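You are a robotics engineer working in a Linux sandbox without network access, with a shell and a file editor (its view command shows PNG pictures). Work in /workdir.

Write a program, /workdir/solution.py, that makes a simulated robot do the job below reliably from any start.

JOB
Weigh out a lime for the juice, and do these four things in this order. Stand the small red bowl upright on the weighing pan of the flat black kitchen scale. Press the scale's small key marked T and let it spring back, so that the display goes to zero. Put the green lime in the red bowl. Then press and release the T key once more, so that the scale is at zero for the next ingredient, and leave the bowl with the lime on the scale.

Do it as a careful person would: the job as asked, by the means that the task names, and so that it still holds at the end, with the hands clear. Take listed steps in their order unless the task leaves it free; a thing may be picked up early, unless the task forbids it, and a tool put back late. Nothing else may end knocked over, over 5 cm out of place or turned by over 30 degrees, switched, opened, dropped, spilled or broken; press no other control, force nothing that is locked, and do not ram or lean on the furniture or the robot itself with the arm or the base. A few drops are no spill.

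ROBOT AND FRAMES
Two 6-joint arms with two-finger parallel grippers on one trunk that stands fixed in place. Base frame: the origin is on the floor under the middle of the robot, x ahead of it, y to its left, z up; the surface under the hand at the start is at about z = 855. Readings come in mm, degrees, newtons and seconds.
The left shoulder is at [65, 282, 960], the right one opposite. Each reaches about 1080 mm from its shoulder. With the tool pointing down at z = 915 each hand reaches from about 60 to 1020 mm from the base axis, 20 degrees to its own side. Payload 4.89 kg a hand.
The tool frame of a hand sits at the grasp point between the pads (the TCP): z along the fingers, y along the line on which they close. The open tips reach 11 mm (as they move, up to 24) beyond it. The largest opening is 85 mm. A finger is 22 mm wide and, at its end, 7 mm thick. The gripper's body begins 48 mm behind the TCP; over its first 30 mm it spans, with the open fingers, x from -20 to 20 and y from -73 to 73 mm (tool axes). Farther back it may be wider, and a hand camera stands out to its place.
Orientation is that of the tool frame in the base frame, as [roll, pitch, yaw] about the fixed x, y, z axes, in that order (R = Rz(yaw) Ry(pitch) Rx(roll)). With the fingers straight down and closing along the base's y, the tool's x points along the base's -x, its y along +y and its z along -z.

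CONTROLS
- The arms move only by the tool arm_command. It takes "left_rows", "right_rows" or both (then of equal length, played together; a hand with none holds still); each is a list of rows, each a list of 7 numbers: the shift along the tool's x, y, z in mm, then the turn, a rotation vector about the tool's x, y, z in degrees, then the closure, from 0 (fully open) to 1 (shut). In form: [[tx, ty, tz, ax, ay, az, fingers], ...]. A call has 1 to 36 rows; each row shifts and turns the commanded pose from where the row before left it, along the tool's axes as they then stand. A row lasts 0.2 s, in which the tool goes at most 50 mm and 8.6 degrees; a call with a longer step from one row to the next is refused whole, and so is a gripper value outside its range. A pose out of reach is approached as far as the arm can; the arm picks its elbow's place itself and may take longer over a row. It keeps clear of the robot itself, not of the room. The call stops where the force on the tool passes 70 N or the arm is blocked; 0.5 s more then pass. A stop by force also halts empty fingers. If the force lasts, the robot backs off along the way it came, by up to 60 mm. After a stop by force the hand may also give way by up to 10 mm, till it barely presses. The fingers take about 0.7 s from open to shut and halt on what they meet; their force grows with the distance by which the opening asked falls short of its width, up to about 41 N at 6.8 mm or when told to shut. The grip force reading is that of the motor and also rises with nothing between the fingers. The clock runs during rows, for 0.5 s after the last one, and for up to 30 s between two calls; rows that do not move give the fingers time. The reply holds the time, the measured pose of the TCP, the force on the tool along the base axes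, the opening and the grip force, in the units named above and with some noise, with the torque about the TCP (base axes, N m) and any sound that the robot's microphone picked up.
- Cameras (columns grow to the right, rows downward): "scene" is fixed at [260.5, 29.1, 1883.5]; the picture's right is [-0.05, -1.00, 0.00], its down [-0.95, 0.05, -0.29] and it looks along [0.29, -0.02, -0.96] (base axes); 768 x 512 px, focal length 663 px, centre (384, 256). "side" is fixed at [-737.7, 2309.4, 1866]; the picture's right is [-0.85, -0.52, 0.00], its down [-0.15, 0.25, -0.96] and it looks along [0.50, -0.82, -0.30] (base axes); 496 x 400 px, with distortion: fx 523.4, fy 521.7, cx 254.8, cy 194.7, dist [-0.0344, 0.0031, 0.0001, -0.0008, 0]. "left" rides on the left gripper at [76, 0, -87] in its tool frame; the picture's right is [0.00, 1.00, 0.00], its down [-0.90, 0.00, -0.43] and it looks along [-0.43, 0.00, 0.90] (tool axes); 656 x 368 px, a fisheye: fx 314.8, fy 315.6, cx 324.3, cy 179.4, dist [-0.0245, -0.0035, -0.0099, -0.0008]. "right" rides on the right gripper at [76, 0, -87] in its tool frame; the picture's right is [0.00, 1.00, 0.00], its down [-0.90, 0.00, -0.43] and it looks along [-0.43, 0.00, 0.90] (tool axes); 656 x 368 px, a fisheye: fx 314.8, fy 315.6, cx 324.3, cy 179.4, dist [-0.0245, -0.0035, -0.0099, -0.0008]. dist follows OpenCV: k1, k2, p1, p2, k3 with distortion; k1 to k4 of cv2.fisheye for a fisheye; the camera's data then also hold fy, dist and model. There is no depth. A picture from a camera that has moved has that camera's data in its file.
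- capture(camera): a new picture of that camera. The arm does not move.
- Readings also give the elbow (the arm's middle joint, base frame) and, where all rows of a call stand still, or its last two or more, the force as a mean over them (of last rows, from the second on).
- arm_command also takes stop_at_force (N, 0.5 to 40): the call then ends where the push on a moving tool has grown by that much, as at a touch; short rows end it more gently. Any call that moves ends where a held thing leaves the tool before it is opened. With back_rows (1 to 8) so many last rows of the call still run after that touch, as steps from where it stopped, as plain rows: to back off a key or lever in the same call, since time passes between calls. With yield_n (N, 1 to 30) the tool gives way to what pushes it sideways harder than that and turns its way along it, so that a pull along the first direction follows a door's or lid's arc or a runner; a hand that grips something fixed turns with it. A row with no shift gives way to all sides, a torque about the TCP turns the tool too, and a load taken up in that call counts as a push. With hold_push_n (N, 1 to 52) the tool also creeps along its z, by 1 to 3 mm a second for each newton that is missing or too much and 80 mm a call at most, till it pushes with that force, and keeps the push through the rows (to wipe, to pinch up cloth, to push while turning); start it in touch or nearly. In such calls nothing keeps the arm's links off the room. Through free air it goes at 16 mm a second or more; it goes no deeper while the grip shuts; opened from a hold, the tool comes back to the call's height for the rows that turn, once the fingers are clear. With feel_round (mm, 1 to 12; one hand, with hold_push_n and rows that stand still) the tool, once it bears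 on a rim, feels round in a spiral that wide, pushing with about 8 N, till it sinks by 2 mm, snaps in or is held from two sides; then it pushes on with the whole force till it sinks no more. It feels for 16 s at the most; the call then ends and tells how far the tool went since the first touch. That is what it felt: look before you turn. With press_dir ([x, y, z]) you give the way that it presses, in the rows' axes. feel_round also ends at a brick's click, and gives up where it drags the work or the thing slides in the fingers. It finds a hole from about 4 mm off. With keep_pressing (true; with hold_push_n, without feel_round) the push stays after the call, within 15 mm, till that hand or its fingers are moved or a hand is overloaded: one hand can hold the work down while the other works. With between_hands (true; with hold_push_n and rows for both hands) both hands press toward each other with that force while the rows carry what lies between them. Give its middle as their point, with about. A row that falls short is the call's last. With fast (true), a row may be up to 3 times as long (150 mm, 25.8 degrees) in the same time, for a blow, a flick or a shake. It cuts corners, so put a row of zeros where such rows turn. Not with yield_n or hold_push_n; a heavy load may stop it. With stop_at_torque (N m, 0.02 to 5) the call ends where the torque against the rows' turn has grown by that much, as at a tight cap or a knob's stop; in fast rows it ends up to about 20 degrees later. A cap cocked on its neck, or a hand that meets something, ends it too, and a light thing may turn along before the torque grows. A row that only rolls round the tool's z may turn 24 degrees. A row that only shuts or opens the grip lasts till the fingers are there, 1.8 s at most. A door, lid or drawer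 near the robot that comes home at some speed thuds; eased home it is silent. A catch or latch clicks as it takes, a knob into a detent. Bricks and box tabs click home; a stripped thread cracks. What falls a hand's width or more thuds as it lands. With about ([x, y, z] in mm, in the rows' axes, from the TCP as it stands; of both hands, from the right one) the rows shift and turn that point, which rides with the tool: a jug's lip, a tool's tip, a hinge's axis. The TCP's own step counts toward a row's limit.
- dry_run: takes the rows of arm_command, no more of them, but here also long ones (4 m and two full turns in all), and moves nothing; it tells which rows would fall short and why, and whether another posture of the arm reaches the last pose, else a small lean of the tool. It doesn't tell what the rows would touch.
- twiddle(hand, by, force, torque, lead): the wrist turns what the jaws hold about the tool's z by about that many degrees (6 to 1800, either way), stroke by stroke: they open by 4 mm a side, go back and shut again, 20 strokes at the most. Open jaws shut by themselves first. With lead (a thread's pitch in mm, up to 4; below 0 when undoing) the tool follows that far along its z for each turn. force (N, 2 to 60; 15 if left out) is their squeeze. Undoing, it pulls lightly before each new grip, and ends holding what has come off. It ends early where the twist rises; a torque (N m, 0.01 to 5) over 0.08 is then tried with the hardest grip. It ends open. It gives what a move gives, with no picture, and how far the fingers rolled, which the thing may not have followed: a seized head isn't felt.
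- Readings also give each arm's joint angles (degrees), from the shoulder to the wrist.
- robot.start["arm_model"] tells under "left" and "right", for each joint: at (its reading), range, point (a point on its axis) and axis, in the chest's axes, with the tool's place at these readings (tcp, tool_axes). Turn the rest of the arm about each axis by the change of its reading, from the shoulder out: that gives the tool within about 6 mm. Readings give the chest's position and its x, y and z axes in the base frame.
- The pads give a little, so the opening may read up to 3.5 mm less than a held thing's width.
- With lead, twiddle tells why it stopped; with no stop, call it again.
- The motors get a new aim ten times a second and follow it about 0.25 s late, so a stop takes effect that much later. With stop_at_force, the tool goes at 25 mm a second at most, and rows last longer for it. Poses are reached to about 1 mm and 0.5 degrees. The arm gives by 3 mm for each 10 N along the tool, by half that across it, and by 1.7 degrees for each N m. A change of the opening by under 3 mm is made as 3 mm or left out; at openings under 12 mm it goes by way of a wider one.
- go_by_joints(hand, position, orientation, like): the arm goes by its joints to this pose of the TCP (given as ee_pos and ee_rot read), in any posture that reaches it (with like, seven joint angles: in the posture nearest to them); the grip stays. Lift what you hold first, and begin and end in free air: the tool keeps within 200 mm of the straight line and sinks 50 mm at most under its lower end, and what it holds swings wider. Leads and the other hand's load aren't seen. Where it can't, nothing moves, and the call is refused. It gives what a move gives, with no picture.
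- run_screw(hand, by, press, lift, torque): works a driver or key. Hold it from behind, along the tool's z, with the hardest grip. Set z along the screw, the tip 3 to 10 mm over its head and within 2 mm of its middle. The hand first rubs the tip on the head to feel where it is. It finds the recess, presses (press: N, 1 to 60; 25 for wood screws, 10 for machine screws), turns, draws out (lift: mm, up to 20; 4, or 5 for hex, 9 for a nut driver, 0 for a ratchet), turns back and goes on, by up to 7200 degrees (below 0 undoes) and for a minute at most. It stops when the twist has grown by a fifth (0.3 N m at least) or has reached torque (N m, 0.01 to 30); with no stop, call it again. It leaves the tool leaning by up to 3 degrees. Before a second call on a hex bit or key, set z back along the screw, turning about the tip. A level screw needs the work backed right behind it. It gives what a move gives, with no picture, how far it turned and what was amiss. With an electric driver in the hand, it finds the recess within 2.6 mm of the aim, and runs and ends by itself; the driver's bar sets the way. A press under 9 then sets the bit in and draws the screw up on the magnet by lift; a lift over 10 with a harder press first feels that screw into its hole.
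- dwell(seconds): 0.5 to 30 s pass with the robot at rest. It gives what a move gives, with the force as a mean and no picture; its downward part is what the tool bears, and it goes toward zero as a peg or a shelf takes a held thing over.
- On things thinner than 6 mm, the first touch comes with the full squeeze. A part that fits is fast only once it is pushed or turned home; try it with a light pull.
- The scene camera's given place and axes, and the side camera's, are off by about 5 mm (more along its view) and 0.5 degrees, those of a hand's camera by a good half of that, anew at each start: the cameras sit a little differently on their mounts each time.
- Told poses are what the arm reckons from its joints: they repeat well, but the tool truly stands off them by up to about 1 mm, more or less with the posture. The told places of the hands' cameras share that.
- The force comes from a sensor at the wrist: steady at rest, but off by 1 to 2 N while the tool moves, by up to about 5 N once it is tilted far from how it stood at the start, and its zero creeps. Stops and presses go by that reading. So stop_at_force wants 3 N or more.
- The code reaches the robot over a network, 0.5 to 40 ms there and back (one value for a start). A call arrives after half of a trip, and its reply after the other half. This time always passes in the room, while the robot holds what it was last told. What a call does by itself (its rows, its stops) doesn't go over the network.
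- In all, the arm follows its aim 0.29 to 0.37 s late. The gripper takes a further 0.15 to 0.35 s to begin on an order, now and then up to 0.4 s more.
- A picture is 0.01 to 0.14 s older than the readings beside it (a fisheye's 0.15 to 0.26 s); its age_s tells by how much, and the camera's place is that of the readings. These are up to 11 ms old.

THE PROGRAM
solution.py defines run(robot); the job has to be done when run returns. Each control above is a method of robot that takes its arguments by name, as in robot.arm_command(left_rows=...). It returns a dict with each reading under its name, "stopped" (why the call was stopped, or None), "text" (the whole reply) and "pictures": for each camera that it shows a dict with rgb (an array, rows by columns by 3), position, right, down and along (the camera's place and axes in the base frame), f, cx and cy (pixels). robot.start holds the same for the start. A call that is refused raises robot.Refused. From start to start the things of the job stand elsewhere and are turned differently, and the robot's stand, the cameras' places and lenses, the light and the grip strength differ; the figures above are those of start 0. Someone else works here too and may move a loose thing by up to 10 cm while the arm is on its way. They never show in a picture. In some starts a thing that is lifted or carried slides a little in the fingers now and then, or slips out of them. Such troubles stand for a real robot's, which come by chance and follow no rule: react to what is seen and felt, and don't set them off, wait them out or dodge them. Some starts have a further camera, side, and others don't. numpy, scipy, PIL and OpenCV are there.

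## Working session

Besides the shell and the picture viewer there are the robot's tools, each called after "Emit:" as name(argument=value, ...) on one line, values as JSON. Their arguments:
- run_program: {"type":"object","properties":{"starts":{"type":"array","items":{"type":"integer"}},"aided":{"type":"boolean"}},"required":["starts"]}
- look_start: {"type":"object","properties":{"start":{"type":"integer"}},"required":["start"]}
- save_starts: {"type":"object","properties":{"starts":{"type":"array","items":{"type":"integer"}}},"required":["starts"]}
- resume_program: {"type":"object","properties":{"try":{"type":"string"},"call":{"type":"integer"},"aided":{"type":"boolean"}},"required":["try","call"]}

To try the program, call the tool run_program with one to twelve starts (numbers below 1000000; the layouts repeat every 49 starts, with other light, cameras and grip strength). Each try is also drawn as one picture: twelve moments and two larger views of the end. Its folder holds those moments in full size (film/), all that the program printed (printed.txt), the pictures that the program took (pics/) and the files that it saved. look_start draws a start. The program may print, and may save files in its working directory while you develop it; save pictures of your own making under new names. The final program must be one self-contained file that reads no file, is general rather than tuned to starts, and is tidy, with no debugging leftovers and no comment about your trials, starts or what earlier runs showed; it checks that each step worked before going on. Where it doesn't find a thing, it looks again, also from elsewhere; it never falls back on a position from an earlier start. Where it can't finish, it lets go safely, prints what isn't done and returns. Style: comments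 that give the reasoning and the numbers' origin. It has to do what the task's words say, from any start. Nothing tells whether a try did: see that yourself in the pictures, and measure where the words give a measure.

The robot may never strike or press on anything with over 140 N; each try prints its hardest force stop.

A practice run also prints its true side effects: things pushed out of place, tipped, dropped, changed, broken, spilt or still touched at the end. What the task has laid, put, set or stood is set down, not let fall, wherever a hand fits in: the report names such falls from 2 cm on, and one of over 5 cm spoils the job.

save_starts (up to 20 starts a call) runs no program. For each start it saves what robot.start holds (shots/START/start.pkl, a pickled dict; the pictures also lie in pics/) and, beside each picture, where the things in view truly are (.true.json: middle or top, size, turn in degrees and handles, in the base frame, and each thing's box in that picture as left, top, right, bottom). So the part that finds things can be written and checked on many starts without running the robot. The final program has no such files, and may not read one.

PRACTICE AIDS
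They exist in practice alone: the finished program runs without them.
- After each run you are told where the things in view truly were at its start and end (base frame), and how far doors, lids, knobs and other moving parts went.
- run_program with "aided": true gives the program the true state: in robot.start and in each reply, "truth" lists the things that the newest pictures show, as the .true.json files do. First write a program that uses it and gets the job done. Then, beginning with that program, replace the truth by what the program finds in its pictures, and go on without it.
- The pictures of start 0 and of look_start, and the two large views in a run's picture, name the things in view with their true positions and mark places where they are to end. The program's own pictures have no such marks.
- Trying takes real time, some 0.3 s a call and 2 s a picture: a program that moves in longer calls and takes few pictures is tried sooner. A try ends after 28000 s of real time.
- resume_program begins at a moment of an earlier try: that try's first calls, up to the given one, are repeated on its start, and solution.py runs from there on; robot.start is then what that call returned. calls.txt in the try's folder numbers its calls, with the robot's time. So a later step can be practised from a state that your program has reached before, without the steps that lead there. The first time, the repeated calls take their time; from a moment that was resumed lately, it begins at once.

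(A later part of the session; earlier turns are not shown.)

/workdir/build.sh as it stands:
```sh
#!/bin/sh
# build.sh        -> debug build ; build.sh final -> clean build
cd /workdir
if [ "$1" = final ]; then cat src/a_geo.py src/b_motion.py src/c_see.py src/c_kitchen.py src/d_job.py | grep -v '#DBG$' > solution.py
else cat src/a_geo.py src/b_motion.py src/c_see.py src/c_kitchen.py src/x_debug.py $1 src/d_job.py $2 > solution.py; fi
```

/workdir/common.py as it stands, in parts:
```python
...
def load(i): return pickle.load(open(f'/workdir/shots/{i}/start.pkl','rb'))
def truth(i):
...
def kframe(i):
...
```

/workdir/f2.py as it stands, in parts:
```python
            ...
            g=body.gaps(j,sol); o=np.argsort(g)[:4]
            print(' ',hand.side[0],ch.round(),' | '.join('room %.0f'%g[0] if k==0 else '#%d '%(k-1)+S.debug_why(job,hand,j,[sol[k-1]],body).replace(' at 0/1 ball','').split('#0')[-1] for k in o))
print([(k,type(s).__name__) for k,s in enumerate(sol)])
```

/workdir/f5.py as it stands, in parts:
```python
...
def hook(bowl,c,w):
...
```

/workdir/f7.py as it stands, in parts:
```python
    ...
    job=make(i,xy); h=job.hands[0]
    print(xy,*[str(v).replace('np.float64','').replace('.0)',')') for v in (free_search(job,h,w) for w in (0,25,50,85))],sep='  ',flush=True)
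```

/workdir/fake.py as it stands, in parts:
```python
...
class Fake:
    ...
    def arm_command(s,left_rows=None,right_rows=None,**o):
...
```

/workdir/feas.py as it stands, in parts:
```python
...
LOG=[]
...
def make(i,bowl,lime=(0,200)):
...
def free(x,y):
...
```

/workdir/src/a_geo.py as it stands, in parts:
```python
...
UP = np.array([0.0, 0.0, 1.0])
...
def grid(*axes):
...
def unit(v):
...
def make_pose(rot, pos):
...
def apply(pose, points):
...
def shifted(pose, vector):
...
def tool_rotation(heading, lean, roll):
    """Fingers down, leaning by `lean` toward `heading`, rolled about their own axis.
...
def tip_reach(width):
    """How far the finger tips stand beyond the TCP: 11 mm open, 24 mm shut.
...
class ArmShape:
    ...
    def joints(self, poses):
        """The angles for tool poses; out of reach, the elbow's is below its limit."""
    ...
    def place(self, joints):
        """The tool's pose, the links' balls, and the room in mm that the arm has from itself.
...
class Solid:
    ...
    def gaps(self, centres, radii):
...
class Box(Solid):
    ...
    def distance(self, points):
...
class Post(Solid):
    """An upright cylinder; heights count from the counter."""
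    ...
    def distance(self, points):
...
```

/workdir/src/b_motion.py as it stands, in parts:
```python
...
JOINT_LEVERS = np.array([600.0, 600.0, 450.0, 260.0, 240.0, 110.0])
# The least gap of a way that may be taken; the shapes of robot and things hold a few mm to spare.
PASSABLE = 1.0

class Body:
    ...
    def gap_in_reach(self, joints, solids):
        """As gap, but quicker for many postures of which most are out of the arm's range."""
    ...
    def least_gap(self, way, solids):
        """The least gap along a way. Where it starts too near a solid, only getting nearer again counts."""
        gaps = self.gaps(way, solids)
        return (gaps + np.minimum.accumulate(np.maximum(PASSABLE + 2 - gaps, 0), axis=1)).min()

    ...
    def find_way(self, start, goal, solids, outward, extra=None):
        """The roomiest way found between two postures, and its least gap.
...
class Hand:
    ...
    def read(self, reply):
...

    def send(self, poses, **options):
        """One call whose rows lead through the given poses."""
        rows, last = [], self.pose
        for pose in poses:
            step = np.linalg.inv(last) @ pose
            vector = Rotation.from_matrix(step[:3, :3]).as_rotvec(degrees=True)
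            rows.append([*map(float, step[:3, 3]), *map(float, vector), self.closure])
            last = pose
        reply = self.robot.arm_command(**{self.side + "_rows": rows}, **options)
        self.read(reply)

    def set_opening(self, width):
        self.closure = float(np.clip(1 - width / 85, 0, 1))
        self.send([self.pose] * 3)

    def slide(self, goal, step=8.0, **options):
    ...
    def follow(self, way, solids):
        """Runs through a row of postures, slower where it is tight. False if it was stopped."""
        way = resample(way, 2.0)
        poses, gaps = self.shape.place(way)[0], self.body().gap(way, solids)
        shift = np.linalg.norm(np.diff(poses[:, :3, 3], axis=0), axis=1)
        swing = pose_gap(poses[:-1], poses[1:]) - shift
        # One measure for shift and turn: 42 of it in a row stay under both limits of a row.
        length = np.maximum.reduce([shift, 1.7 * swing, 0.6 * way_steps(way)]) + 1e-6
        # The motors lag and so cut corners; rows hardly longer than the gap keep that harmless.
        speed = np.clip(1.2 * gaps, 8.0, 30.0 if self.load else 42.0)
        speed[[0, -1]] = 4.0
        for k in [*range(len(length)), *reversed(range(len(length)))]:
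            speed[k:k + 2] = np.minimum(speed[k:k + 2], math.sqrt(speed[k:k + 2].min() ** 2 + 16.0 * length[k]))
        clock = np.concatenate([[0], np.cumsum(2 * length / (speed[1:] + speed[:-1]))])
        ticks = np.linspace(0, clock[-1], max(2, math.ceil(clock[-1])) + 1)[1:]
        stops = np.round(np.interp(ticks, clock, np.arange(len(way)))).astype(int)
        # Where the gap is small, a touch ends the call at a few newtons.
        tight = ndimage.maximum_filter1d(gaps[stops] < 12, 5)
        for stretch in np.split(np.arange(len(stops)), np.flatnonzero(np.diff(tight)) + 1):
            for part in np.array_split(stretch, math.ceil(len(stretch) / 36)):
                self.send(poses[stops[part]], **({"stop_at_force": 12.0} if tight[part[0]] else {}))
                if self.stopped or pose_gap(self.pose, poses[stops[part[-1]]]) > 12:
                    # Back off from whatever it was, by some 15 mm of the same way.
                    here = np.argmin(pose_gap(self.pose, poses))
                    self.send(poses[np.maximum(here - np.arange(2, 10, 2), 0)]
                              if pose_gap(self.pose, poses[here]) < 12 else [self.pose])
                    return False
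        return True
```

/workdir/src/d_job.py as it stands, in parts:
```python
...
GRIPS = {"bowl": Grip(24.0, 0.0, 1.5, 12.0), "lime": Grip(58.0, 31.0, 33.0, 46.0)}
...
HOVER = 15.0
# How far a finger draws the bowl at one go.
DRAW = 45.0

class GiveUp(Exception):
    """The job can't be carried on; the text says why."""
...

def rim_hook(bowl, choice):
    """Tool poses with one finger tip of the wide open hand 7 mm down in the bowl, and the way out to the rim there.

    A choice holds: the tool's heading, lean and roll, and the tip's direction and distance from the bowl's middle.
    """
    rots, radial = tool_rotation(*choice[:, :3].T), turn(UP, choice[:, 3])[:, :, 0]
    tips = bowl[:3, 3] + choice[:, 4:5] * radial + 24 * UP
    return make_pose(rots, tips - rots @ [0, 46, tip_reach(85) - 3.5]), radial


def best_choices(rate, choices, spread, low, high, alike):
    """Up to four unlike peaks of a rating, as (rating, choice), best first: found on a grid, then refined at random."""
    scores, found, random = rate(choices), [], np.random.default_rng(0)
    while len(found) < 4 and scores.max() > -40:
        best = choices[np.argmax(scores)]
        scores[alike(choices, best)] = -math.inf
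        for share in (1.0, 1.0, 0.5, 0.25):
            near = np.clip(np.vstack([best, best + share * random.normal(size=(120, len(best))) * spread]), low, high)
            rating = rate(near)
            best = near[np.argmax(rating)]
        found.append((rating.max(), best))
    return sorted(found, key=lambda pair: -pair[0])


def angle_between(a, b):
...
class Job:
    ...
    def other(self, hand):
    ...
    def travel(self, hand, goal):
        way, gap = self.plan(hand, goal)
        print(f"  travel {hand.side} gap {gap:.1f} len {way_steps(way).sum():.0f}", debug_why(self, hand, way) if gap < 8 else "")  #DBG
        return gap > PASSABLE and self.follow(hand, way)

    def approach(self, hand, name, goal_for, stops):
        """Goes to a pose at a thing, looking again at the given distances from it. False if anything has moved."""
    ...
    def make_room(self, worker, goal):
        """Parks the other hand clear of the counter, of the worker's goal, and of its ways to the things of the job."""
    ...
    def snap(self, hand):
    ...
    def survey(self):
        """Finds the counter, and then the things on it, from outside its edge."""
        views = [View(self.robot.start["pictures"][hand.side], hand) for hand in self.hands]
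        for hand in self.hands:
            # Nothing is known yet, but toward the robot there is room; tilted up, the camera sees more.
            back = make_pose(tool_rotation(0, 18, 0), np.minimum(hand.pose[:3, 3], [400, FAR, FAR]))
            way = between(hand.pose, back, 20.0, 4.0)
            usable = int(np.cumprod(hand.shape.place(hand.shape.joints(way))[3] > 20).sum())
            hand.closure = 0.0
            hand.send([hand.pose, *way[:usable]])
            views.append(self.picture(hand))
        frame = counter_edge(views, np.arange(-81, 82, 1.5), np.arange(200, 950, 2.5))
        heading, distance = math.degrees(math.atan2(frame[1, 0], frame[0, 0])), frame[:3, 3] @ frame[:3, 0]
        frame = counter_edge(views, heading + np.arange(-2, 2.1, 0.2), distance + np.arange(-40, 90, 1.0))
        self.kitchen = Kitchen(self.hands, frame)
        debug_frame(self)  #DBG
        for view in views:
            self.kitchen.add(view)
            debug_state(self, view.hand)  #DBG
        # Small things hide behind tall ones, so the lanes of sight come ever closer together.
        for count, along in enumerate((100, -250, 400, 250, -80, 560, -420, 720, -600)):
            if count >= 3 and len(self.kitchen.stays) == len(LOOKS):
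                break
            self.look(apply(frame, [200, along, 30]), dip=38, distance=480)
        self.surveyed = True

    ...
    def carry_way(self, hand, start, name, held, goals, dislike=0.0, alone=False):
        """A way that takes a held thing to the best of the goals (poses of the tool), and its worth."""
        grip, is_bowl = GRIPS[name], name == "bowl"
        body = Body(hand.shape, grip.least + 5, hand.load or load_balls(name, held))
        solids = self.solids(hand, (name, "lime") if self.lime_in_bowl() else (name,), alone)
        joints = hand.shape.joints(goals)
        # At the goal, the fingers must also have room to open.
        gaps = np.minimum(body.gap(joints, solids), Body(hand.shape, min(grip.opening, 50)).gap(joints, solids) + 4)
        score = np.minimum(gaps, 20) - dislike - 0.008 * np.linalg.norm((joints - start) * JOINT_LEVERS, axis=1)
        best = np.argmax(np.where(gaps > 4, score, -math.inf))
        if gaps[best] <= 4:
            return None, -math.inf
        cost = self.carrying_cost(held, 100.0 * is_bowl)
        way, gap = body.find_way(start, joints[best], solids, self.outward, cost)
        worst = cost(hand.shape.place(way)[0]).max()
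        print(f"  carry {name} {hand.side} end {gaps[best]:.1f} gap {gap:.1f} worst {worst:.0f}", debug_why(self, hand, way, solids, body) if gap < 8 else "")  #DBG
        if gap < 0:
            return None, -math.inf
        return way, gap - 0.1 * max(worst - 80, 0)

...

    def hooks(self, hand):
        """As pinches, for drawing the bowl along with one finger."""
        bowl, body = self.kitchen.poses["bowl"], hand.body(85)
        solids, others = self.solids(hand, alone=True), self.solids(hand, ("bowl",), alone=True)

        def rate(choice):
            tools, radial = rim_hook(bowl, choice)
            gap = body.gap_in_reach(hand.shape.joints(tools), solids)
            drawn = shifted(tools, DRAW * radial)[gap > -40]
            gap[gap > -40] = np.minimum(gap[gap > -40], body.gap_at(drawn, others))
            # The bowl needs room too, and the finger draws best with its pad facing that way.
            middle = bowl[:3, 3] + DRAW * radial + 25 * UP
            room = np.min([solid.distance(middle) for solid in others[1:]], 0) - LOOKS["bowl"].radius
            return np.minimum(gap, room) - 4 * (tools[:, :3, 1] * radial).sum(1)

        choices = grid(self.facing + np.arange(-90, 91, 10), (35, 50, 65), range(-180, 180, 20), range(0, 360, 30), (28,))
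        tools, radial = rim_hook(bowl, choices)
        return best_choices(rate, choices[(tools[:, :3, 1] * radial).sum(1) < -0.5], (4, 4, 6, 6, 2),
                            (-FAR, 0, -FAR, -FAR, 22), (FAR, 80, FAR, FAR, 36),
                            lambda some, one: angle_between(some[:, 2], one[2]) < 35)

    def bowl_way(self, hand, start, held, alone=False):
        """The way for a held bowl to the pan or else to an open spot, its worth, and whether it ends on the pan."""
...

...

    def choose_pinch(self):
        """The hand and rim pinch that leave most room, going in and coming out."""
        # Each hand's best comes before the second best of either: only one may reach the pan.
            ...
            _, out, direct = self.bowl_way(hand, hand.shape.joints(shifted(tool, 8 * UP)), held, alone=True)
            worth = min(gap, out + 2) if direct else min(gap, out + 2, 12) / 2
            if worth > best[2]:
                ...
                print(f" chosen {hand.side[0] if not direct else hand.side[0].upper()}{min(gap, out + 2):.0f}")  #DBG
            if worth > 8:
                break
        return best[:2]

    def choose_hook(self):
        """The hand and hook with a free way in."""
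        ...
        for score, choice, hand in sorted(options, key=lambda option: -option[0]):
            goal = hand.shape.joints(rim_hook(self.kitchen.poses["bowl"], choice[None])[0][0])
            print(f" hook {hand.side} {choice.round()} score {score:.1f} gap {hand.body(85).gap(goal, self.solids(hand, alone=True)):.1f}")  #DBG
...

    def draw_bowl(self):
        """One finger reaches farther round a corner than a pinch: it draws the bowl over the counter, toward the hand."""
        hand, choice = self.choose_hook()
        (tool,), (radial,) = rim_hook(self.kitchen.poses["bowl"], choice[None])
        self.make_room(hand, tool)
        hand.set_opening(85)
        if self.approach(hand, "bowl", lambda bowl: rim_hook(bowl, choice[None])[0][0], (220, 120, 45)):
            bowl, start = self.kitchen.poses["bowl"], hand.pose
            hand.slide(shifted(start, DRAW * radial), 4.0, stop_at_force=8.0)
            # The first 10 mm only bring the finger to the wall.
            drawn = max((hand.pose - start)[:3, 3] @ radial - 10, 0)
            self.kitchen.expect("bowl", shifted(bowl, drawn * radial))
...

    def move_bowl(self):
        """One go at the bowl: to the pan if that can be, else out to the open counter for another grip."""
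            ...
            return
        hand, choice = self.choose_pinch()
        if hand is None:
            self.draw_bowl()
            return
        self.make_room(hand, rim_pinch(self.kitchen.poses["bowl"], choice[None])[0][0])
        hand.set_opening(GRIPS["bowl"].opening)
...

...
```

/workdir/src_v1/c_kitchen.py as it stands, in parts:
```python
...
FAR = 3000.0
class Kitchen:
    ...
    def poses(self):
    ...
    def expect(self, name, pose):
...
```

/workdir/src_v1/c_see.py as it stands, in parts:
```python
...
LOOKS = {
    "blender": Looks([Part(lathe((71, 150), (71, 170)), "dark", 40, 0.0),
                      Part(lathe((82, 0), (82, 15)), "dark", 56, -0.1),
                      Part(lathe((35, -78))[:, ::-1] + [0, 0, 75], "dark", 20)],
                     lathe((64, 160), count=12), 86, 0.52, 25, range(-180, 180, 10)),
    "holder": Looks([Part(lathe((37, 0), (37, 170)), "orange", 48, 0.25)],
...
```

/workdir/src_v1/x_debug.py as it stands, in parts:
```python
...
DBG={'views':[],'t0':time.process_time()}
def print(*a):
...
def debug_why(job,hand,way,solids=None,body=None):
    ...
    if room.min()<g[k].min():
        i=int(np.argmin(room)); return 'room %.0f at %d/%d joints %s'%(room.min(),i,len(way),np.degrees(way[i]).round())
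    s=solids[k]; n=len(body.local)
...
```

```bash
cd /workdir && python3 - <<'E'
p='src/d_job.py'; s=open(p).read()
a=s.index('def rim_hook('); b=s.index('def best_choices(')
s=s[:a]+'''def rim_hook(bowl, choice):
    """Tool poses that put one finger tip of the wide open hand inside the bowl's rim.

    A choice holds: the tool's heading, lean and roll, and the tip's place from the bowl's foot:
    toward the other finger, across that, and up.
    """
    rots = tool_rotation(*choice[:, :3].T)
    inward = unit(-rots[:, :, 1] * [1, 1, 0])
    tips = bowl[:3, 3] + choice[:, 3:4] * inward + choice[:, 4:5] * np.cross(UP, inward) + choice[:, 5:6] * UP
    return make_pose(rots, tips - rots @ [0, 85 / 2, tip_reach(85)])


'''+s[b:]
a=s.index('    def hooks('); b=s.index('    def bowl_way(')
s=s[:a]+'''    def hooks(self, hand):
        """As pinches, for drawing the bowl along with one finger."""
        bowl, body = self.kitchen.poses["bowl"], hand.body(85)
        solids, others = self.solids(hand, alone=True), self.solids(hand, ("bowl",), alone=True)

        def rate(choice):
            tools = rim_hook(bowl, choice)
            gap = body.gap_in_reach(hand.shape.joints(tools), solids)
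            # The bowl needs room where it is drawn, and the finger should close level with the counter.
            middle = bowl[:3, 3] - DRAW * tools[:, :3, 1] + 25 * UP
            room = np.min([solid.distance(middle) for solid in others[1:]], 0) - LOOKS["bowl"].radius
            return np.minimum(np.minimum(gap, room), 12) - 40 * tools[:, 2, 1] ** 2 + 0.1 * choice[:, 3]

        choices = grid(range(-180, 180, 6), range(30, 71, 10), (0, 180), (22,), (-16, 0, 16), (24,))
        return best_choices(rate, choices, (3, 3, 4, 2, 3, 1), (-FAR, 0, -FAR, 18, -25, 18), (FAR, 80, FAR, 36, 25, 25),
                            lambda some, one: (some[:, 2] == one[2]) & (angle_between(some[:, 0], one[0]) < 20))

'''+s[b:]
s=s.replace('rim_hook(self.kitchen.poses["bowl"], choice[None])[0][0])','rim_hook(self.kitchen.poses["bowl"], choice[None])[0])')
a=s.index('    def draw_bowl('); b=s.index('    def move_bowl(')
s=s[:a]+'''    def draw_bowl(self):
        """One finger of the open hand reaches farther round a corner than a pinch. Closing, it draws the bowl nearer."""
        hand, choice = self.choose_hook()
        self.make_room(hand, rim_hook(self.kitchen.poses["bowl"], choice[None])[0])
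        hand.set_opening(85)
        if self.approach(hand, "bowl", lambda bowl: rim_hook(bowl, choice[None])[0], (220, 120, 45)):
            hand.rake(GRIPS["bowl"].opening)
            self.kitchen.expect("bowl", shifted(self.kitchen.poses["bowl"], -DRAW * hand.pose[:3, 1] * [1, 1, 0]))
            self.snap(hand)

'''+s[b:]
s=s.replace('''# How far a finger draws the bowl at one go.
DRAW = 45.0''','''# A closing finger travels 30 mm; less its way to the bowl's wall, it draws the bowl about this far.
DRAW = 24.0''')
open(p,'w').write(s)
p='src/b_motion.py'; s=open(p).read()
s=s.replace('''    def send(self, poses, **options):
        """One call whose rows lead through the given poses."""
        rows, last = [], self.pose
        for pose in poses:
            step = np.linalg.inv(last) @ pose
            vector = Rotation.from_matrix(step[:3, :3]).as_rotvec(degrees=True)
            rows.append([*map(float, step[:3, 3]), *map(float, vector), self.closure])
            last = pose
        reply = self.robot.arm_command(**{self.side + "_rows": rows}, **options)
        self.read(reply)

    def set_opening(self, width):
        self.closure = float(np.clip(1 - width / 85, 0, 1))
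        self.send([self.pose] * 3)
''','''    def send(self, poses, opening=None, **options):
        """One call whose rows lead through the given poses, with one new opening or one for each pose."""
        closures = self.closure if opening is None else np.clip(1 - np.asarray(opening) / 85, 0, 1)
        rows, last = [], self.pose
        for pose, closure in zip(poses, np.broadcast_to(closures, len(poses))):
            step = np.linalg.inv(last) @ pose
            vector = Rotation.from_matrix(step[:3, :3]).as_rotvec(degrees=True)
            rows.append([*map(float, step[:3, 3]), *map(float, vector), float(closure)])
            last, self.closure = pose, closure
        self.read(self.robot.arm_command(**{self.side + "_rows": rows}, **options))

    def set_opening(self, width):
        self.send([self.pose] * 3, width)

    def rake(self, width):
        """Closes slowly, drawing back by as much as the tips swing forward, so that they don't dig in."""
        widths = np.linspace(self.width, width, 13)[1:]
        self.send([shifted(self.pose, (tip_reach(self.width) - tip_reach(step)) * self.pose[:3, 2])
                   for step in widths], widths)
''')
open(p,'w').write(s)
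p='src/d_job.py'; s=open(p).read()
s=s.replace('''            hand.closure = 0.0
            hand.send([hand.pose, *way[:usable]])''','''            hand.send([hand.pose, *way[:usable]], opening=85)''')
open(p,'w').write(s)
E
./build.sh; (python3 feas.py 3 '202,203,1' '774,775,1' v > /tmp/a.txt 2>&1 &  python3 feas.py 13 '202,203,1' '765,766,1' v > /tmp/b.txt 2>&1; wait); cat /tmp/a.txt /tmp/b.txt
```

```text
start 3 [ 648. -280.]
        774
202
774
 pinch left [289.  62.  53.   1.   7.] gap -3.4
 pinch left [293.  62.  56.  -1.   5.] gap -11.8
 pinch left [232.  39.  -6.   1.  10.] gap -13.9
 pinch left [209.  31. -16.  -1.   6.] gap -19.2
 hook left [ 28.  54.  -0.  24. -11.  25.] score 4.4 gap 2.1
 hook left [ 79.  42. 178.  19. -19.  25.] score -21.5 gap -23.4
 hook left [-32.  36.   0.  24.   3.  24.] score -26.7 gap -29.1
 202      X
3 s
start 13 [ 698. -330.]
        765
202
765
 pinch left [285.  62.  52.   1.   7.] gap -3.8
 pinch left [265.  35.  35.   1.   8.] gap -7.3
 pinch left [289.  62.  55.  -1.   5.] gap -11.9
 pinch left [237.  38.   3.   1.  10.] gap -13.3
 hook left [ 24.  51.   5.  27. -10.  24.] score 5.0 gap 2.4
 chosen h2
 202     h2
4 s
```

```bash
cd /workdir && cat > f8.py <<'E'
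from feas import *
job=make(int(sys.argv[1]),eval(sys.argv[2])); hand=job.hands[0]; bowl=job.kitchen.poses['bowl']; body=hand.body(85); sol=job.solids(hand,alone=True)
def why(j,sol):
    g=body.gaps(j,sol); o=np.argsort(g)[:4]
    return ' | '.join('room %.0f'%g[0] if k==0 else '#%d '%(k-1)+S.debug_why(job,hand,j,[sol[k-1]],body).replace(' at 0/1 ball','').split('#0')[-1] for k in o)
ch=job.hooks(hand)[0][1]; j=hand.shape.joints(S.rim_hook(bowl,ch[None])[0]); print(ch.round(),why(j,sol))
way,gap=body.find_way(hand.joints,j,sol,job.outward); g=body.gap(way,sol); print(gap,len(way),np.argmin(g),why(way[np.argmin(g)],sol)); print(g[-60:].round(1))
print(S.apply(np.linalg.inv(S.DBG['K']),hand.shape.place(way)[0][:,:3,3])[-60::6].round())
E
python3 f8.py 3 202,774 | tr -d '()'; python3 - <<'E'
from common import *
T=truth(0); print(T['utensil holder'][0]); print(T['wooden spoon']); print(T['wooden turner'])
for i in range(49):
    T=truth(i); o,R=kframe(i)
    if 'dip bowl' in T: print(i,((np.array(T['dip bowl'][0]['centre'])-o)@R)[:2].round().astype(int),end=' ')
E
```

```text
[ 28.  54.  -0.  24. -11.  25.] #15  2 hand[   0.    0. -140.] K[116. 653. 114.] | #20  4 hand[  8.  46. -19.] K[177. 738.  37.] | #0  11 hand[ 87.   7. -87.] K[105. 655.  13.] | #16  16 arm34 K[ 58. 622. 163.]
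0.7618945477608143 123 105 #2  1 hand[ -8. -46.   8.] K[246. 627. 117.] | #17  7 hand[  6. -68. -40.] K[212. 589. 133.] | #15  7 hand[  6.  62. -87.] K[115. 687. 125.] | #16  14 hand[   0.    0. -160.] K[ 84. 614. 178.]
[16.  16.2 16.5 16.9 17.  17.1 17.4 17.7 18.1 18.5 19.  19.3 19.7 20.2
 20.7 21.1 21.4 21.7 22.1 22.4 22.6 22.6 22.7 22.7 22.2 20.9 19.7 18.4
 17.2 15.9 14.6 13.3 12.  10.7  9.3  7.9  6.6  5.4  4.3  3.2  2.1  1.
  0.8  3.4  4.7  3.6  4.2  3.6  3.2  2.9  2.7  2.6  2.6  2.5  2.5  2.6
  2.5  2.4  2.2  2.1]
[[163. 603. 150.]
 [175. 604. 151.]
 [186. 606. 150.]
 [195. 609. 149.]
 [201. 615. 148.]
 [207. 625. 140.]
 [212. 642. 124.]
 [217. 662. 103.]
 [221. 680.  83.]
 [220. 695.  55.]]
{'name': 'utensil holder', 'centre': [722.0, 440.0, 940.0], 'size': [74.0, 74.0, 170.0], 'yaw': -90.0, 'tilt': 0, 'foot_top_z': [855.0, 1025.0], 'box': [191, 215, 207, 253]}
[{'name': 'wooden spoon', 'centre': [731.0, 422.0, 1000.0], 'size': [52.0, 268.0, 7.0], 'yaw': -85.0, 'tilt': 89, 'foot_top_z': [864.0, 1137.0], 'box': [198, 193, 204, 219]}, {'name': 'wooden spoon', 'centre': [708.0, 457.0, 1016.0], 'size': [52.0, 298.0, 7.0], 'yaw': -90.0, 'tilt': 90, 'foot_top_z': [864.0, 1167.0], 'box': [191, 191, 200, 219]}]
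[{'name': 'wooden turner', 'centre': [721.0, 440.0, 1012.0], 'size': [60.0, 290.0, 7.0], 'yaw': -90.0, 'tilt': 90, 'foot_top_z': [867.0, 1157.0], 'box': [195, 190, 202, 218]}]
0 [177 650] 1 [177 650] 2 [177 650] 3 [192 686] 4 [215 658] 5 [207 668] 6 [218 668] 7 [177 650] 8 [205 649] 9 [213 681] 10 [207 674] 11 [235 660] 12 [192 664] 13 [237 692] 14 [189 674] 15 [185 680] 16 [177 650] 17 [213 663] 18 [209 678] 19 [230 664] 20 [177 650] 21 [234 672] 22 [177 650] 23 [228 670] 24 [204 681] 25 [177 650] 26 [217 662] 27 [230 667] 28 [208 673] 29 [177 650] 30 [177 650] 31 [218 673] 32 [192 684] 33 [177 650] 34 [219 666] 35 [177 650] 36 [232 681] 37 [209 673] 38 [239 686] 39 [177 649] 40 [208 672] 41 [197 651] 42 [203 675] 43 [177 650] 44 [177 650] 45 [224 678] 46 [195 682] 47 [240 655] 48 [177 650] 
```

```bash
cd /workdir && python3 - <<'E'
p='src/d_job.py'; s=open(p).read()
s=s.replace('[0, 85 / 2, tip_reach(85)]','[0, HOOK_OPENING / 2, tip_reach(HOOK_OPENING)]').replace('hand.body(85)','hand.body(HOOK_OPENING)').replace('hand.set_opening(85)','hand.set_opening(HOOK_OPENING)')
s=s.replace('DRAW = 24.0','HOOK_OPENING, DRAW = 70.0, 20.0').replace('hand.rake(GRIPS["bowl"].opening)','hand.rake(20.0)')
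open(p,'w').write(s)
E
./build.sh; cat > f9.py <<'E'
"""offline: spots within 100 mm (+y) of a layout's own bowl place"""
from feas import *
from common import truth
for i in eval(sys.argv[1]):
    T=truth(i); o,Rk=kframe(i); b=((np.array(T['dip bowl'][0]['centre'])-o)@Rk)[:2]; row='%2d %s '%(i,b.round().astype(int))
    for d,a in eval(sys.argv[2]):
        x,y=b+d*np.array([np.sin(np.radians(a)),np.cos(np.radians(a))])
        if not free(x,y): row+='        .      '; continue
        job=make(i,(x,y)); LOG.clear(); hand,choice=job.choose_pinch()
        if hand is None:
            try: hand,choice=job.choose_hook()
            except S.GiveUp: pass
        c=[l for l in LOG if l.startswith(' chosen')]; h=[l for l in LOG if l.startswith(' hook')]
        row+=' %3d,%3d %-6s'%(x,y,'X'+h[0].split()[-1] if hand is None else c[-1].split()[1])
    print(row,flush=True)
E
A='[(75,-25),(75,0),(75,25),(90,0),(100,-25),(100,0),(100,25)]'; (python3 f9.py '[3,9,36,45]' "$A" > /tmp/a.txt 2>&1 &  python3 f9.py '[13,15,18,42]' "$A" > /tmp/b.txt 2>&1; wait); cat /tmp/a.txt /tmp/b.txt
```

```text
 3 [192 686]  160,753 l2     192,761 h4     223,753 L2     192,776 X-0.1         .              .       234,776 X-2.4 
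 9 [213 681]  181,748 L3     213,756 h3            .       213,771 X-1.8         .       213,781 X-3.9         .      
36 [232 681]  200,748 L10    232,756 L2            .       232,771 X0.8   189,771 L1     232,781 X-2.4         .      
45 [224 678]  192,745 L5     224,753 h4            .       224,768 X0.9   181,768 X-0.3  224,778 X-2.4         .      
13 [237 692]  205,759 h3     237,767 X-3.1         .       237,782 X-7.1  194,782 X-3.9  237,792 X-11.7        .      
15 [185 680]         .       185,755 L4     216,747 L4     185,770 X0.1          .              .       227,770 X-0.3 
18 [209 678]  177,745 L7     209,753 L7            .       209,768 h4     166,768 X0.0   209,778 h2            .      
42 [203 675]  171,742 L5     203,750 h2     234,742 h1     203,765 X-0.7  160,765 X-6.7  203,775 X-3.6         .      
```

```bash
cd /workdir
cat src/x_probe.py; ls runs | cut -d_ -f1 | uniq -c | tr '\n' ' '; for d in runs/01[0-4]_*; do echo $d; head -c 1500 $d/printed.txt; done
```

```text
def run(robot):
    job=Job(robot); K=job.kitchen
    for h in job.hands: h.slide(shifted(h.pose,[-120,0,0]),20.0)
    job.snap(job.hands[0]); job.surveyed=True
    hand=job.hands[0]; job.rest(job.hands[1]); hand.set_opening(22)
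    last={}
    def cmd(d):
        r=robot.arm_command(left_rows=[[*map(float,hand.pose[:3,:3].T@d),0,0,0,hand.closure]]); hand.read(r); last['r']=r
        t=r['truth']; t=t['things'] if isinstance(t,dict) else t
        w=[x for x in t if x['name']=='wooden turner']
        return np.array(w[0]['centre']) if w else None
    hold=K.poses['holder'][:3,3].copy(); robot.capture(camera='scene')
    body=hand.body(22); out=[]
    for part,kind,J,dirn in PLAN:
        J=np.array(J); dirn=np.array(dirn)
        S=job.solids(hand,('holder',)); H=Post(hold,37,0,170); spoons=Post(hold,62,200,320)
        probe=H if kind=='H' else S[0].solid
        way,gap=body.find_way(hand.joints,J,[Eased(s,-14) for s in S+[H,spoons]],job.outward)
        if gap<4: print('no way',part,kind,gap); continue
        if not hand.follow(way,[]): print('stopped',hand.stopped); continue
        w0=cmd(dirn*6)
        for cam in ('scene','side','left'):
            if w0 is None and kind=='H': robot.capture(camera=cam); w0=cmd(0*dirn)
        if w0 is None and kind=='H': print('hidden'); cmd(-6*dirn); continue
        p0=hand.pose.copy(); gone=0
        for step in range(26):
            w=cmd(dirn*1.7); gone+=1.7
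            lag=gone-(hand.pose[:3,3]-p0[:3,3])@dirn
            if kind=='H' and (w is None or np.abs(w-w0).max()>=1) or kind=='C' and lag>2.6 or hand.stopped: break
        pp,cc,rr,_=body.balls(hand.joints)
        print('PROBE',part,kind,'gap',round((probe.distance(cc)-rr).min(),1),np.degrees(hand.joints).round(),w0,w,round(lag,1),last['r']['left_ft_force'],hand.stopped)
        out.append(dict(part=part,kind=kind,pose=hand.pose.copy(),joints=hand.joints,read=last['r']['left_joint angles'],w0=w0,w=w,dirn=dirn,lag=lag,force=last['r']['left_ft_force']))
        pickle.dump(out,open('probes.pkl','wb'))
        w=cmd(-dirn*min(gone+6,49))
      1 004       1 005       3 006       2 007       8 008       1 009       1 010       1 011       1 012       1 013       1 014       1 015       1 016       4 017       8 018      12 019       6 020       2 021      12 022       3 023 runs/010_start0
runs/011_start0
Traceback (most recent call last):
  File "solution.py", line 1014, in run
    if kind=='H' and np.abs(w-w0).max()>=1 or kind=='C' and lag>2.6 or hand.stopped: break
                            ~^~~
TypeError: unsupported operand type(s) for -: 'NoneType' and 'NoneType'
runs/012_start0
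runs/013_start62
runs/014_start62
```

```bash
cd /workdir && grep -h PROBE runs/01[0-4]_*/log.txt | cut -c1-170; ls runs/01[0-4]_*/*.pkl; python3 - <<'E'
from feas import *
import pickle,glob
job=make(0,(177,650)); hand=job.hands[0]
for f in sorted(glob.glob('runs/01[0-4]_*/probes.pkl')):
    st=int(f.split('start')[1].split('/')[0]); job=make(st%49,(177,650)); hand=job.hands[0]; hold=job.kitchen.poses['holder'][:3,3]; body=hand.body(22)
    for p in pickle.load(open(f,'rb')):
        sol=S.Post(hold,37,0,170) if p['kind']=='H' else S.Box(job.kitchen.frame,[0,-3000,-3000],[3000,3000,0])
        pose=p['pose']; loc=np.round(pose[:3,:3].T@p['dirn'],2)
        print(f[5:8],p['part'],p['kind'],S.debug_why(job,hand,hand.shape.joints(pose),[sol],body).replace('np.float64',''),'dir(tool)',loc,'lag %.1f'%p['lag'],None if p['w'] is None or p['w0'] is None else p['w']-p['w0'])
E
```

```text
PROBE cam H model gap -6.1 [ -19.   21.  124.  171.   42. -135.] [722. 440. 940.] [723. 440. 940.] 0.2 [-1.3, -0.3, -1.0] None
PROBE cam H model gap -9.0 [ -18.   20.  124.  169.   52. -163.] [722. 440. 940.] [723. 440. 940.] 1.0 [-2.3, -0.1, -0.8] None
PROBE cam H model gap -10.1 [ -11.   23.  122.  185.   70. -125.] [722. 440. 940.] [723. 441. 940.] 0.2 [-0.5, -1.1, -0.8] None
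PROBE cam H model gap -9.4 [-10.  36. 118. 226.  70. -95.] [722. 440. 940.] [723. 441. 940.] -0.5 [-1.2, -0.7, -0.6] None
PROBE w3 H model gap -4.1 [-17.  31. 103.  78. 158.  94.] [722. 440. 940.] [723. 440. 941.] 0.6 [-0.8, -1.8, 0.1] None
PROBE w3 H gap -5.7 [ -5.  39.  86.  51.  46. -48.] [772. 390. 940.] [773. 390. 940.] 0.1 [2.6, 2.6, -0.2] None
PROBE w3 H gap -5.4 [-12.  35.  91.  62.  96.   1.] [772. 390. 940.] [773. 390. 940.] -0.3 [-1.0, 1.9, 0.1] None
PROBE w3 H gap -2.8 [-9. 35. 91. 67. 44.  4.] [772. 390. 940.] [773. 390. 940.] 0.2 [1.9, 2.4, -0.8] None
PROBE w3 H gap -6.9 [ -9.  38.  89.  54. 109. -92.] [772. 390. 940.] [773. 390. 940.] 0.6 [-2.1, 1.9, 1.1] None
PROBE w3 H gap -8.5 [ -10.   38.   88.   52.   83. -118.] [773. 390. 940.] [774. 390. 941.] 0.7 [-0.5, 2.2, -0.1] None
PROBE block H gap -4.4 [-18.  29. 106. 134.  38.  -6.] [773. 390. 940.] [775. 390. 940.] -0.2 [1.5, 0.8, 0.0] None
PROBE block H gap -9.4 [ -8.  36. 111. 196.  70.  50.] [775. 390. 940.] [776. 391. 941.] 0.4 [-0.2, -2.5, 2.0] None
PROBE block H gap -6.9 [-19.  34. 113. 180.  31.  28.] [775. 390. 940.] [776. 391. 940.] -0.8 [1.0, 0.5, 1.1] None
PROBE w2 C gap 0.6 [  9.  49.  95. 253.  27.  69.] None None 3.0 [3.0, 2.3, 0.6] None
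PROBE w2 C gap 2.5 [  8.  51.  91. 261.  25. 103.] None None 4.1 [2.8, 3.4, -0.5] None
PROBE w2 C gap 0.9 [  7.  48.  98. 255.  29.  59.] None None 2.9 [3.1, 2.6, 0.1] None
PROBE w2 C gap 2.0 [  6.  49.  96. 261.  33. 117.] None None 4.3 [1.8, 3.2, 0.1] None
PROBE w2 C gap 1.5 [  8.  49.  95. 258.  21.  32.] None None 3.5 [2.0, 2.4, 0.0] None
PROBE w3 C gap -2.5 [-12.  42.  95.   6.  83. 136.] [775. 390. 940.] [775. 390. 940.] 4.1 [-0.8, 4.9, 0.3] None
PROBE w3 C gap -4.0 [  7.  44.  90.  37. 113. 125.] [775. 390. 940.] [775. 390. 940.] 3.8 [-3.5, 2.8, 0.2] None
PROBE w3 C gap -3.5 [ -6.  43.  91.  32. 128.  86.] [775. 390. 940.] [775. 390. 940.] 3.3 [-3.4, 2.7, 0.0] None
PROBE foreend H gap 16.0 [  1.  49.  83. -28.  64.  -2.] [ 771.  390. 1012.] [ 774.  390. 1013.] -0.5 [-0.3, 4.3, -0.2] None
PROBE foreend H gap 16.9 [  1.  48.  83. -16.  57.  92.] [ 772.  390. 1012.] [ 773.  390. 1012.] -0.0 [0.7, 5.1, -0.1] None
PROBE foreend H gap 17.6 [  1.  48.  83. -27.  39.  58.] [ 771.  390. 1012.] [ 772.  390. 1012.] 0.7 [0.8, 4.5, 0.2] None
PROBE foreend H gap 15.6 [  2.  52.  83. -45.  56.  94.] [ 771.  390. 1012.] [ 772.  390. 1012.] -0.0 [0.0, 4.4, -0.5] None
PROBE foreend H gap 15.3 [  3.  48.  82. -17.  85. 141.] [ 772.  390. 1012.] [ 774.  390. 1012.] -0.0 [-1.5, 4.4, -1.0] None
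PROBE foreend H gap 15.4 [  2.  49.  82. -19.  41. -42.] [ 771.  390. 1012.] [ 773.  390. 1012.] 0.0 [0.7, 4.4, -0.1] None
PROBE foreend H gap 14.8 [  2.  50.  82. -39.  40. -88.] [ 772.  390. 1012.] [ 773.  390. 1012.] 0.1 [1.0, 4.4, -0.3] None
PROBE foreend H gap 15.0 [  1.  48.  82. -35.  75.  85.] [ 772.  391. 1012.] [ 773.  390. 1012.] -0.1 [-0.9, 4.4, -0.7] None
PROBE foreend H gap 14.5 [  3.  50.  82. -44.  87.  22.] [ 772.  390. 1012.] [ 775.  391. 1013.] 0.2 [-0.9, 3.6, 0.0] None
PROBE foreend H gap 14.0 [  2.  48.  82. -29.  57.  63.] [ 770.  391. 1012.] [ 773.  390. 1013.] -1.1 [0.6, 3.8, -0.4] None
PROBE foreend H gap 13.5 [  2.  50.  82. -47.  61. -39.] [ 771.  391. 1012.] [ 774.  391. 1013.] -0.4 [-0.1, 4.0, -1.0] None
PROBE foreend H gap 14.3 [   2.   49.   82.  -27.   35. -100.] [ 771.  391. 1012.] [ 773.  391. 1012.] -0.2 [1.0, 3.8, -1.0] None
PROBE foreend H gap 15.0 [  2.  49.  82. -44.  70. 100.] [ 770.  391. 1012.] [ 771.  391. 1012.] 0.0 [-1.1, 4.7, 0.2] None
PROBE foreend H gap 14.2 [  2.  49.  82. -39.  80.  27.] [ 770.  391. 1012.] [ 772.  391. 1012.] 0.4 [-0.7, 5.6, -0.7] None
PROBE w1 H gap 12.9 [  5.  48.  81. -34.  94.  75.] [ 771.  391. 1012.] [ 774.  391. 1013.] -0.0 [-2.1, 3.1, 0.2] None
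PROBE w1 H gap 16.3 [  3.  49.  82. -39.  60. 134.] [ 768.  391. 1012.] [ 769.  391. 1012.] -0.5 [-0.2, 4.9, -0.2] None
PROBE w1 H gap 14.2 [  4.  49.  82. -41.  89. 160.] [ 771.  391. 1012.] [ 774.  391. 1013.] -1.0 [-1.5, 4.3, 0.1] None
PROBE w1 H gap 16.1 [  4.  49.  82. -33.  81. -38.] [ 771.  391. 1012.] [ 772.  391. 1012.] 0.7 [-1.2, 4.7, 0.2] None
runs/010_start0/probes.pkl
runs/010_start0/views.pkl
runs/011_start0/views.pkl
runs/012_start0/probes.pkl
runs/012_start0/views.pkl
runs/013_start62/probes.pkl
runs/013_start62/views.pkl
runs/014_start62/probes.pkl
runs/014_start62/views.pkl
010 cam H Post#0 -7 at 0/1 ball hand[  94.    7. -102.] K[ 36. 711. 134.] dir(tool) [0.82 0.44 0.37] lag 0.2 [1. 0. 0.]
010 cam H Post#0 -9 at 0/1 ball hand[  94.   -7. -102.] K[ 42. 704. 146.] dir(tool) [ 0.97 -0.07  0.25] lag 1.0 [1. 0. 0.]
010 cam H Post#0 -11 at 0/1 ball hand[ 87.   7. -87.] K[ 45. 700. 152.] dir(tool) [0.87 0.23 0.43] lag 0.2 [1. 1. 0.]
010 cam H Post#0 -10 at 0/1 ball hand[ 87.   7. -87.] K[ 44. 701. 154.] dir(tool) [0.68 0.22 0.7 ] lag -0.5 [1. 1. 0.]
012 w3 H Post#0 -5 at 0/1 ball arm32 K[ -0. 710. 120.] dir(tool) [-0.67 -0.6  -0.44] lag 0.6 [1. 0. 1.]
013 w3 H Post#0 -6 at 0/1 ball arm32 K[  6. 692. 117.] dir(tool) [-0.51 -0.1  -0.85] lag 0.1 [1. 0. 0.]
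013 w3 H Post#0 -6 at 0/1 ball arm32 K[  4. 744. 144.] dir(tool) [-0.37 -0.44 -0.82] lag -0.3 [1. 0. 0.]
013 w3 H Post#0 -3 at 0/1 ball arm32 K[ -2. 729. 143.] dir(tool) [-0.43 -0.82 -0.38] lag 0.2 [1. 0. 0.]
013 w3 H Post#0 -7 at 0/1 ball arm32 K[  4. 703. 112.] dir(tool) [ 0.37  0.27 -0.89] lag 0.6 [1. 0. 0.]
013 w3 H Post#0 -9 at 0/1 ball arm32 K[  4. 727. 118.] dir(tool) [-0.21  0.41 -0.89] lag 0.7 [1. 0. 1.]
013 block H Post#0 -5 at 0/1 ball hand[-49.  13. -84.] K[ 40. 700.  96.] dir(tool) [-0.98 -0.07  0.19] lag -0.2 [2. 0. 0.]
013 block H Post#0 -10 at 0/1 ball hand[-49.  13. -84.] K[ 45. 701. 107.] dir(tool) [-0.87 -0.05  0.5 ] lag 0.4 [1. 1. 1.]
013 block H Post#0 -7 at 0/1 ball hand[-49.  13. -84.] K[ 37. 716. 114.] dir(tool) [-0.98  0.08  0.19] lag -0.8 [1. 1. 0.]
013 w2 C Box#0 -2 at 0/1 ball arm19 K[-83. 650.  46.] dir(tool) [ 0.62  0.77 -0.15] lag 3.0 None
013 w2 C Box#0 -1 at 0/1 ball arm19 K[-55. 658.  47.] dir(tool) [ 0.24  0.95 -0.21] lag 4.1 None
013 w2 C Box#0 -2 at 0/1 ball arm19 K[-91. 680.  46.] dir(tool) [ 0.73  0.66 -0.17] lag 2.9 None
013 w2 C Box#0 -2 at 0/1 ball arm19 K[-80. 688.  46.] dir(tool) [-0.07  0.97 -0.24] lag 4.3 None
013 w2 C Box#0 -2 at 0/1 ball arm19 K[-78. 667.  46.] dir(tool) [ 0.97  0.17 -0.15] lag 3.5 None
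013 w3 C Box#0 -2 at 0/1 ball arm32 K[-117.  727.   40.] dir(tool) [ 0.6  -0.46 -0.65] lag 4.1 [0. 0. 0.]
013 w3 C Box#0 -4 at 0/1 ball arm32 K[-73. 534.  38.] dir(tool) [ 0.52 -0.84 -0.11] lag 3.8 [0. 0. 0.]
013 w3 C Box#0 -4 at 0/1 ball arm32 K[-55. 656.  38.] dir(tool) [-0.2  -0.96 -0.16] lag 3.3 [0. 0. 0.]
014 foreend H Post#0 -6 at 0/1 ball arm19 K[ -5. 730. 101.] dir(tool) [ 0.93 -0.25 -0.27] lag -0.5 [3. 0. 1.]
014 foreend H Post#0 -5 at 0/1 ball arm19 K[ -5. 733. 117.] dir(tool) [ 0.37  0.84 -0.39] lag -0.0 [1. 0. 0.]
014 foreend H Post#0 -4 at 0/1 ball arm19 K[ -6. 731. 113.] dir(tool) [ 0.79  0.59 -0.14] lag 0.7 [1. 0. 0.]
014 foreend H Post#0 -5 at 0/1 ball arm19 K[ -6. 723.  78.] dir(tool) [-0.05  1.   -0.01] lag -0.0 [1. 0. 0.]
014 foreend H Post#0 -7 at 0/1 ball arm19 K[ -4. 710. 119.] dir(tool) [-0.71  0.45 -0.55] lag -0.0 [2. 0. 0.]
014 foreend H Post#0 -7 at 0/1 ball arm19 K[ -5. 722. 112.] dir(tool) [ 0.4  -0.85 -0.34] lag 0.0 [2. 0. 0.]
014 foreend H Post#0 -7 at 0/1 ball arm19 K[ -5. 724.  96.] dir(tool) [-0.09 -0.99 -0.08] lag 0.1 [1. 0. 0.]
014 foreend H Post#0 -7 at 0/1 ball arm19 K[ -4. 727. 116.] dir(tool) [ 0.19  0.96 -0.22] lag -0.1 [ 1. -1.  0.]
014 foreend H Post#0 -7 at 0/1 ball arm19 K[ -4. 708. 100.] dir(tool) [ 0.85  0.53 -0.08] lag 0.2 [3. 1. 1.]
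014 foreend H Post#0 -8 at 0/1 ball arm19 K[ -3. 726. 118.] dir(tool) [ 0.63  0.73 -0.27] lag -1.1 [ 3. -1.  1.]
014 foreend H Post#0 -8 at 0/1 ball arm19 K[ -3. 721.  99.] dir(tool) [ 0.78 -0.62 -0.02] lag -0.4 [3. 0. 1.]
014 foreend H Post#0 -8 at 0/1 ball arm19 K[ -4. 724. 111.] dir(tool) [-0.47 -0.86 -0.2 ] lag -0.2 [2. 0. 0.]
014 foreend H Post#0 -7 at 0/1 ball arm19 K[ -5. 723. 106.] dir(tool) [-0.13  0.99 -0.07] lag 0.0 [1. 0. 0.]
014 foreend H Post#0 -8 at 0/1 ball arm19 K[ -4. 721. 112.] dir(tool) [ 0.89  0.42 -0.18] lag 0.4 [2. 0. 0.]
014 w1 H Post#0 -6 at 0/1 ball arm19 K[ -0. 691. 123.] dir(tool) [ 0.16  0.94 -0.29] lag -0.0 [3. 0. 1.]
014 w1 H Post#0 -5 at 0/1 ball arm19 K[ -5. 705. 103.] dir(tool) [-0.76  0.59 -0.26] lag -0.5 [1. 0. 0.]
014 w1 H Post#0 -7 at 0/1 ball arm19 K[ -2. 701. 117.] dir(tool) [-0.92  0.37 -0.15] lag -1.0 [3. 0. 1.]
014 w1 H Post#0 -5 at 0/1 ball arm19 K[ -3. 698. 113.] dir(tool) [ 0.72 -0.63 -0.28] lag 0.7 [1. 0. 0.]
```

```bash
cd /workdir && python3 - <<'E'
p='src/b_motion.py'; s=open(p).read()
s=s.replace('''# The least gap of a way that may be taken; the shapes of robot and things hold a few mm to spare.
PASSABLE = 1.0''','''# The balls stand 3 mm or more proud of the real arm. A way with a gap above ROOMY is taken readily,
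# one down to PASSABLE only where the job leaves no other.
ROOMY, PASSABLE = 2.0, -2.0''')
s=s.replace('np.maximum(PASSABLE + 2 - gaps, 0)','np.maximum(ROOMY + 1 - gaps, 0)')
s=s.replace('np.clip(1.2 * gaps, 8.0, 30.0','np.clip(1.2 * gaps, 3.0, 30.0')
open(p,'w').write(s)
p='src/d_job.py'; s=open(p).read()
s=s.replace('return gap > PASSABLE and self.follow(hand, way)','return gap > ROOMY and self.follow(hand, way)')
s=s.replace('''        if gap < 0:
            return None, -math.inf''','''        if gap <= PASSABLE:
            return None, -math.inf''')
s=s.replace('''            worth = min(gap, out + 2) if direct else min(gap, out + 2, 12) / 2''','''            # A second grip is a second chance to slip, so a pinch that can't reach the pan is worth little.
            worth = min(gap, out + 2, math.inf if direct else 5)''')
s=s.replace('''            if worth > 8:
                break
        return best[:2]''','''            if worth > 8:
                break
        return best''')
s=s.replace('"""The hand and rim pinch that leave most room, going in and coming out."""','"""The hand and rim pinch that leave most room going in and coming out, and that room."""')
a=s.index('    def choose_hook('); b=s.index('        self.make_room(hand, rim_hook(')
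s=s[:a]+'''    def choose_hook(self, least):
        """A hand and hook whose way in has a wider gap than `least`, or None."""
        options = [(score, choice, hand) for hand in self.hands for score, choice in self.hooks(hand)]
        for score, choice, hand in sorted(options, key=lambda option: -option[0]):
            body, solids = hand.body(HOOK_OPENING), self.solids(hand, alone=True)
            goal = hand.shape.joints(rim_hook(self.kitchen.poses["bowl"], choice[None])[0])
            gap = min(score, body.gap(goal, solids))
            print(f" hook {hand.side} {choice.round()} score {score:.1f} gap {gap:.1f}")  #DBG
            if gap > least and body.find_way(hand.joints, goal, solids, self.outward)[1] > least:
                print(f" chosen h{gap:.0f}")  #DBG
                return hand, choice
        return None

    def draw_bowl(self, hand, choice):
        """One finger of the open hand reaches farther round a corner than a pinch. Closing, it draws the bowl nearer."""
'''+s[b:]
s=s.replace('''        hand, choice = self.choose_pinch()
        if hand is None:
            self.draw_bowl()
            return
''','''        hand, choice, room = self.choose_pinch()
        hook = self.choose_hook(room) if room < ROOMY else None
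        if hook:
            self.draw_bowl(*hook)
            return
        if hand is None:
            raise GiveUp("there is no room to take hold of the bowl")
''')
open(p,'w').write(s)
for f in ('feas.py','f9.py'):
    import re
    s=open(f).read()
    s=re.sub(r"hand,choice=job.choose_pinch\(\)\n( +)if hand is None:\n +try: hand,choice=job.choose_hook\(\)\n +except S.GiveUp: pass\n",r"hand,choice,room=job.choose_pinch()\n\1if room<S.ROOMY: hand,choice=job.choose_hook(room) or (hand,choice)\n",s)
    open(f,'w').write(s)
E
./build.sh; A='[(75,-25),(75,0),(75,25),(90,0),(100,-25),(100,0),(100,25)]'; (python3 f9.py '[3,9,36,45]' "$A" > /tmp/a.txt 2>&1 &  python3 f9.py '[13,15,18,42]' "$A" > /tmp/b.txt 2>&1; wait); cat /tmp/a.txt /tmp/b.txt
```

```text
 3 [192 686]  160,753 l2     192,761 h4     223,753 h5     192,776 h-0           .              .       234,776 X-2.4 
 9 [213 681]  181,748 L3     213,756 h3            .       213,771 h-2           .       213,781 X-3.9         .      
36 [232 681]  200,748 L10    232,756 h5            .       232,771 h1     189,771 h2     232,781 X-2.4         .      
45 [224 678]  192,745 L5     224,753 h4            .       224,768 h1     181,768 h-0    224,778 X-2.4         .      
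13 [237 692]  205,759 h3     237,767 X-3.1         .       237,782 X-7.1  194,782 X-3.9  237,792 X-11.7        .      
15 [185 680]         .       185,755 L4     216,747 L4     185,770 h0            .              .       227,770 h-0   
18 [209 678]  177,745 L7     209,753 L7            .       209,768 h4     166,768 h0     209,778 h2            .      
42 [203 675]  171,742 L5     203,750 h2     234,742 h1     203,765 h-1    160,765 L-2    203,775 X-3.6         .      
```

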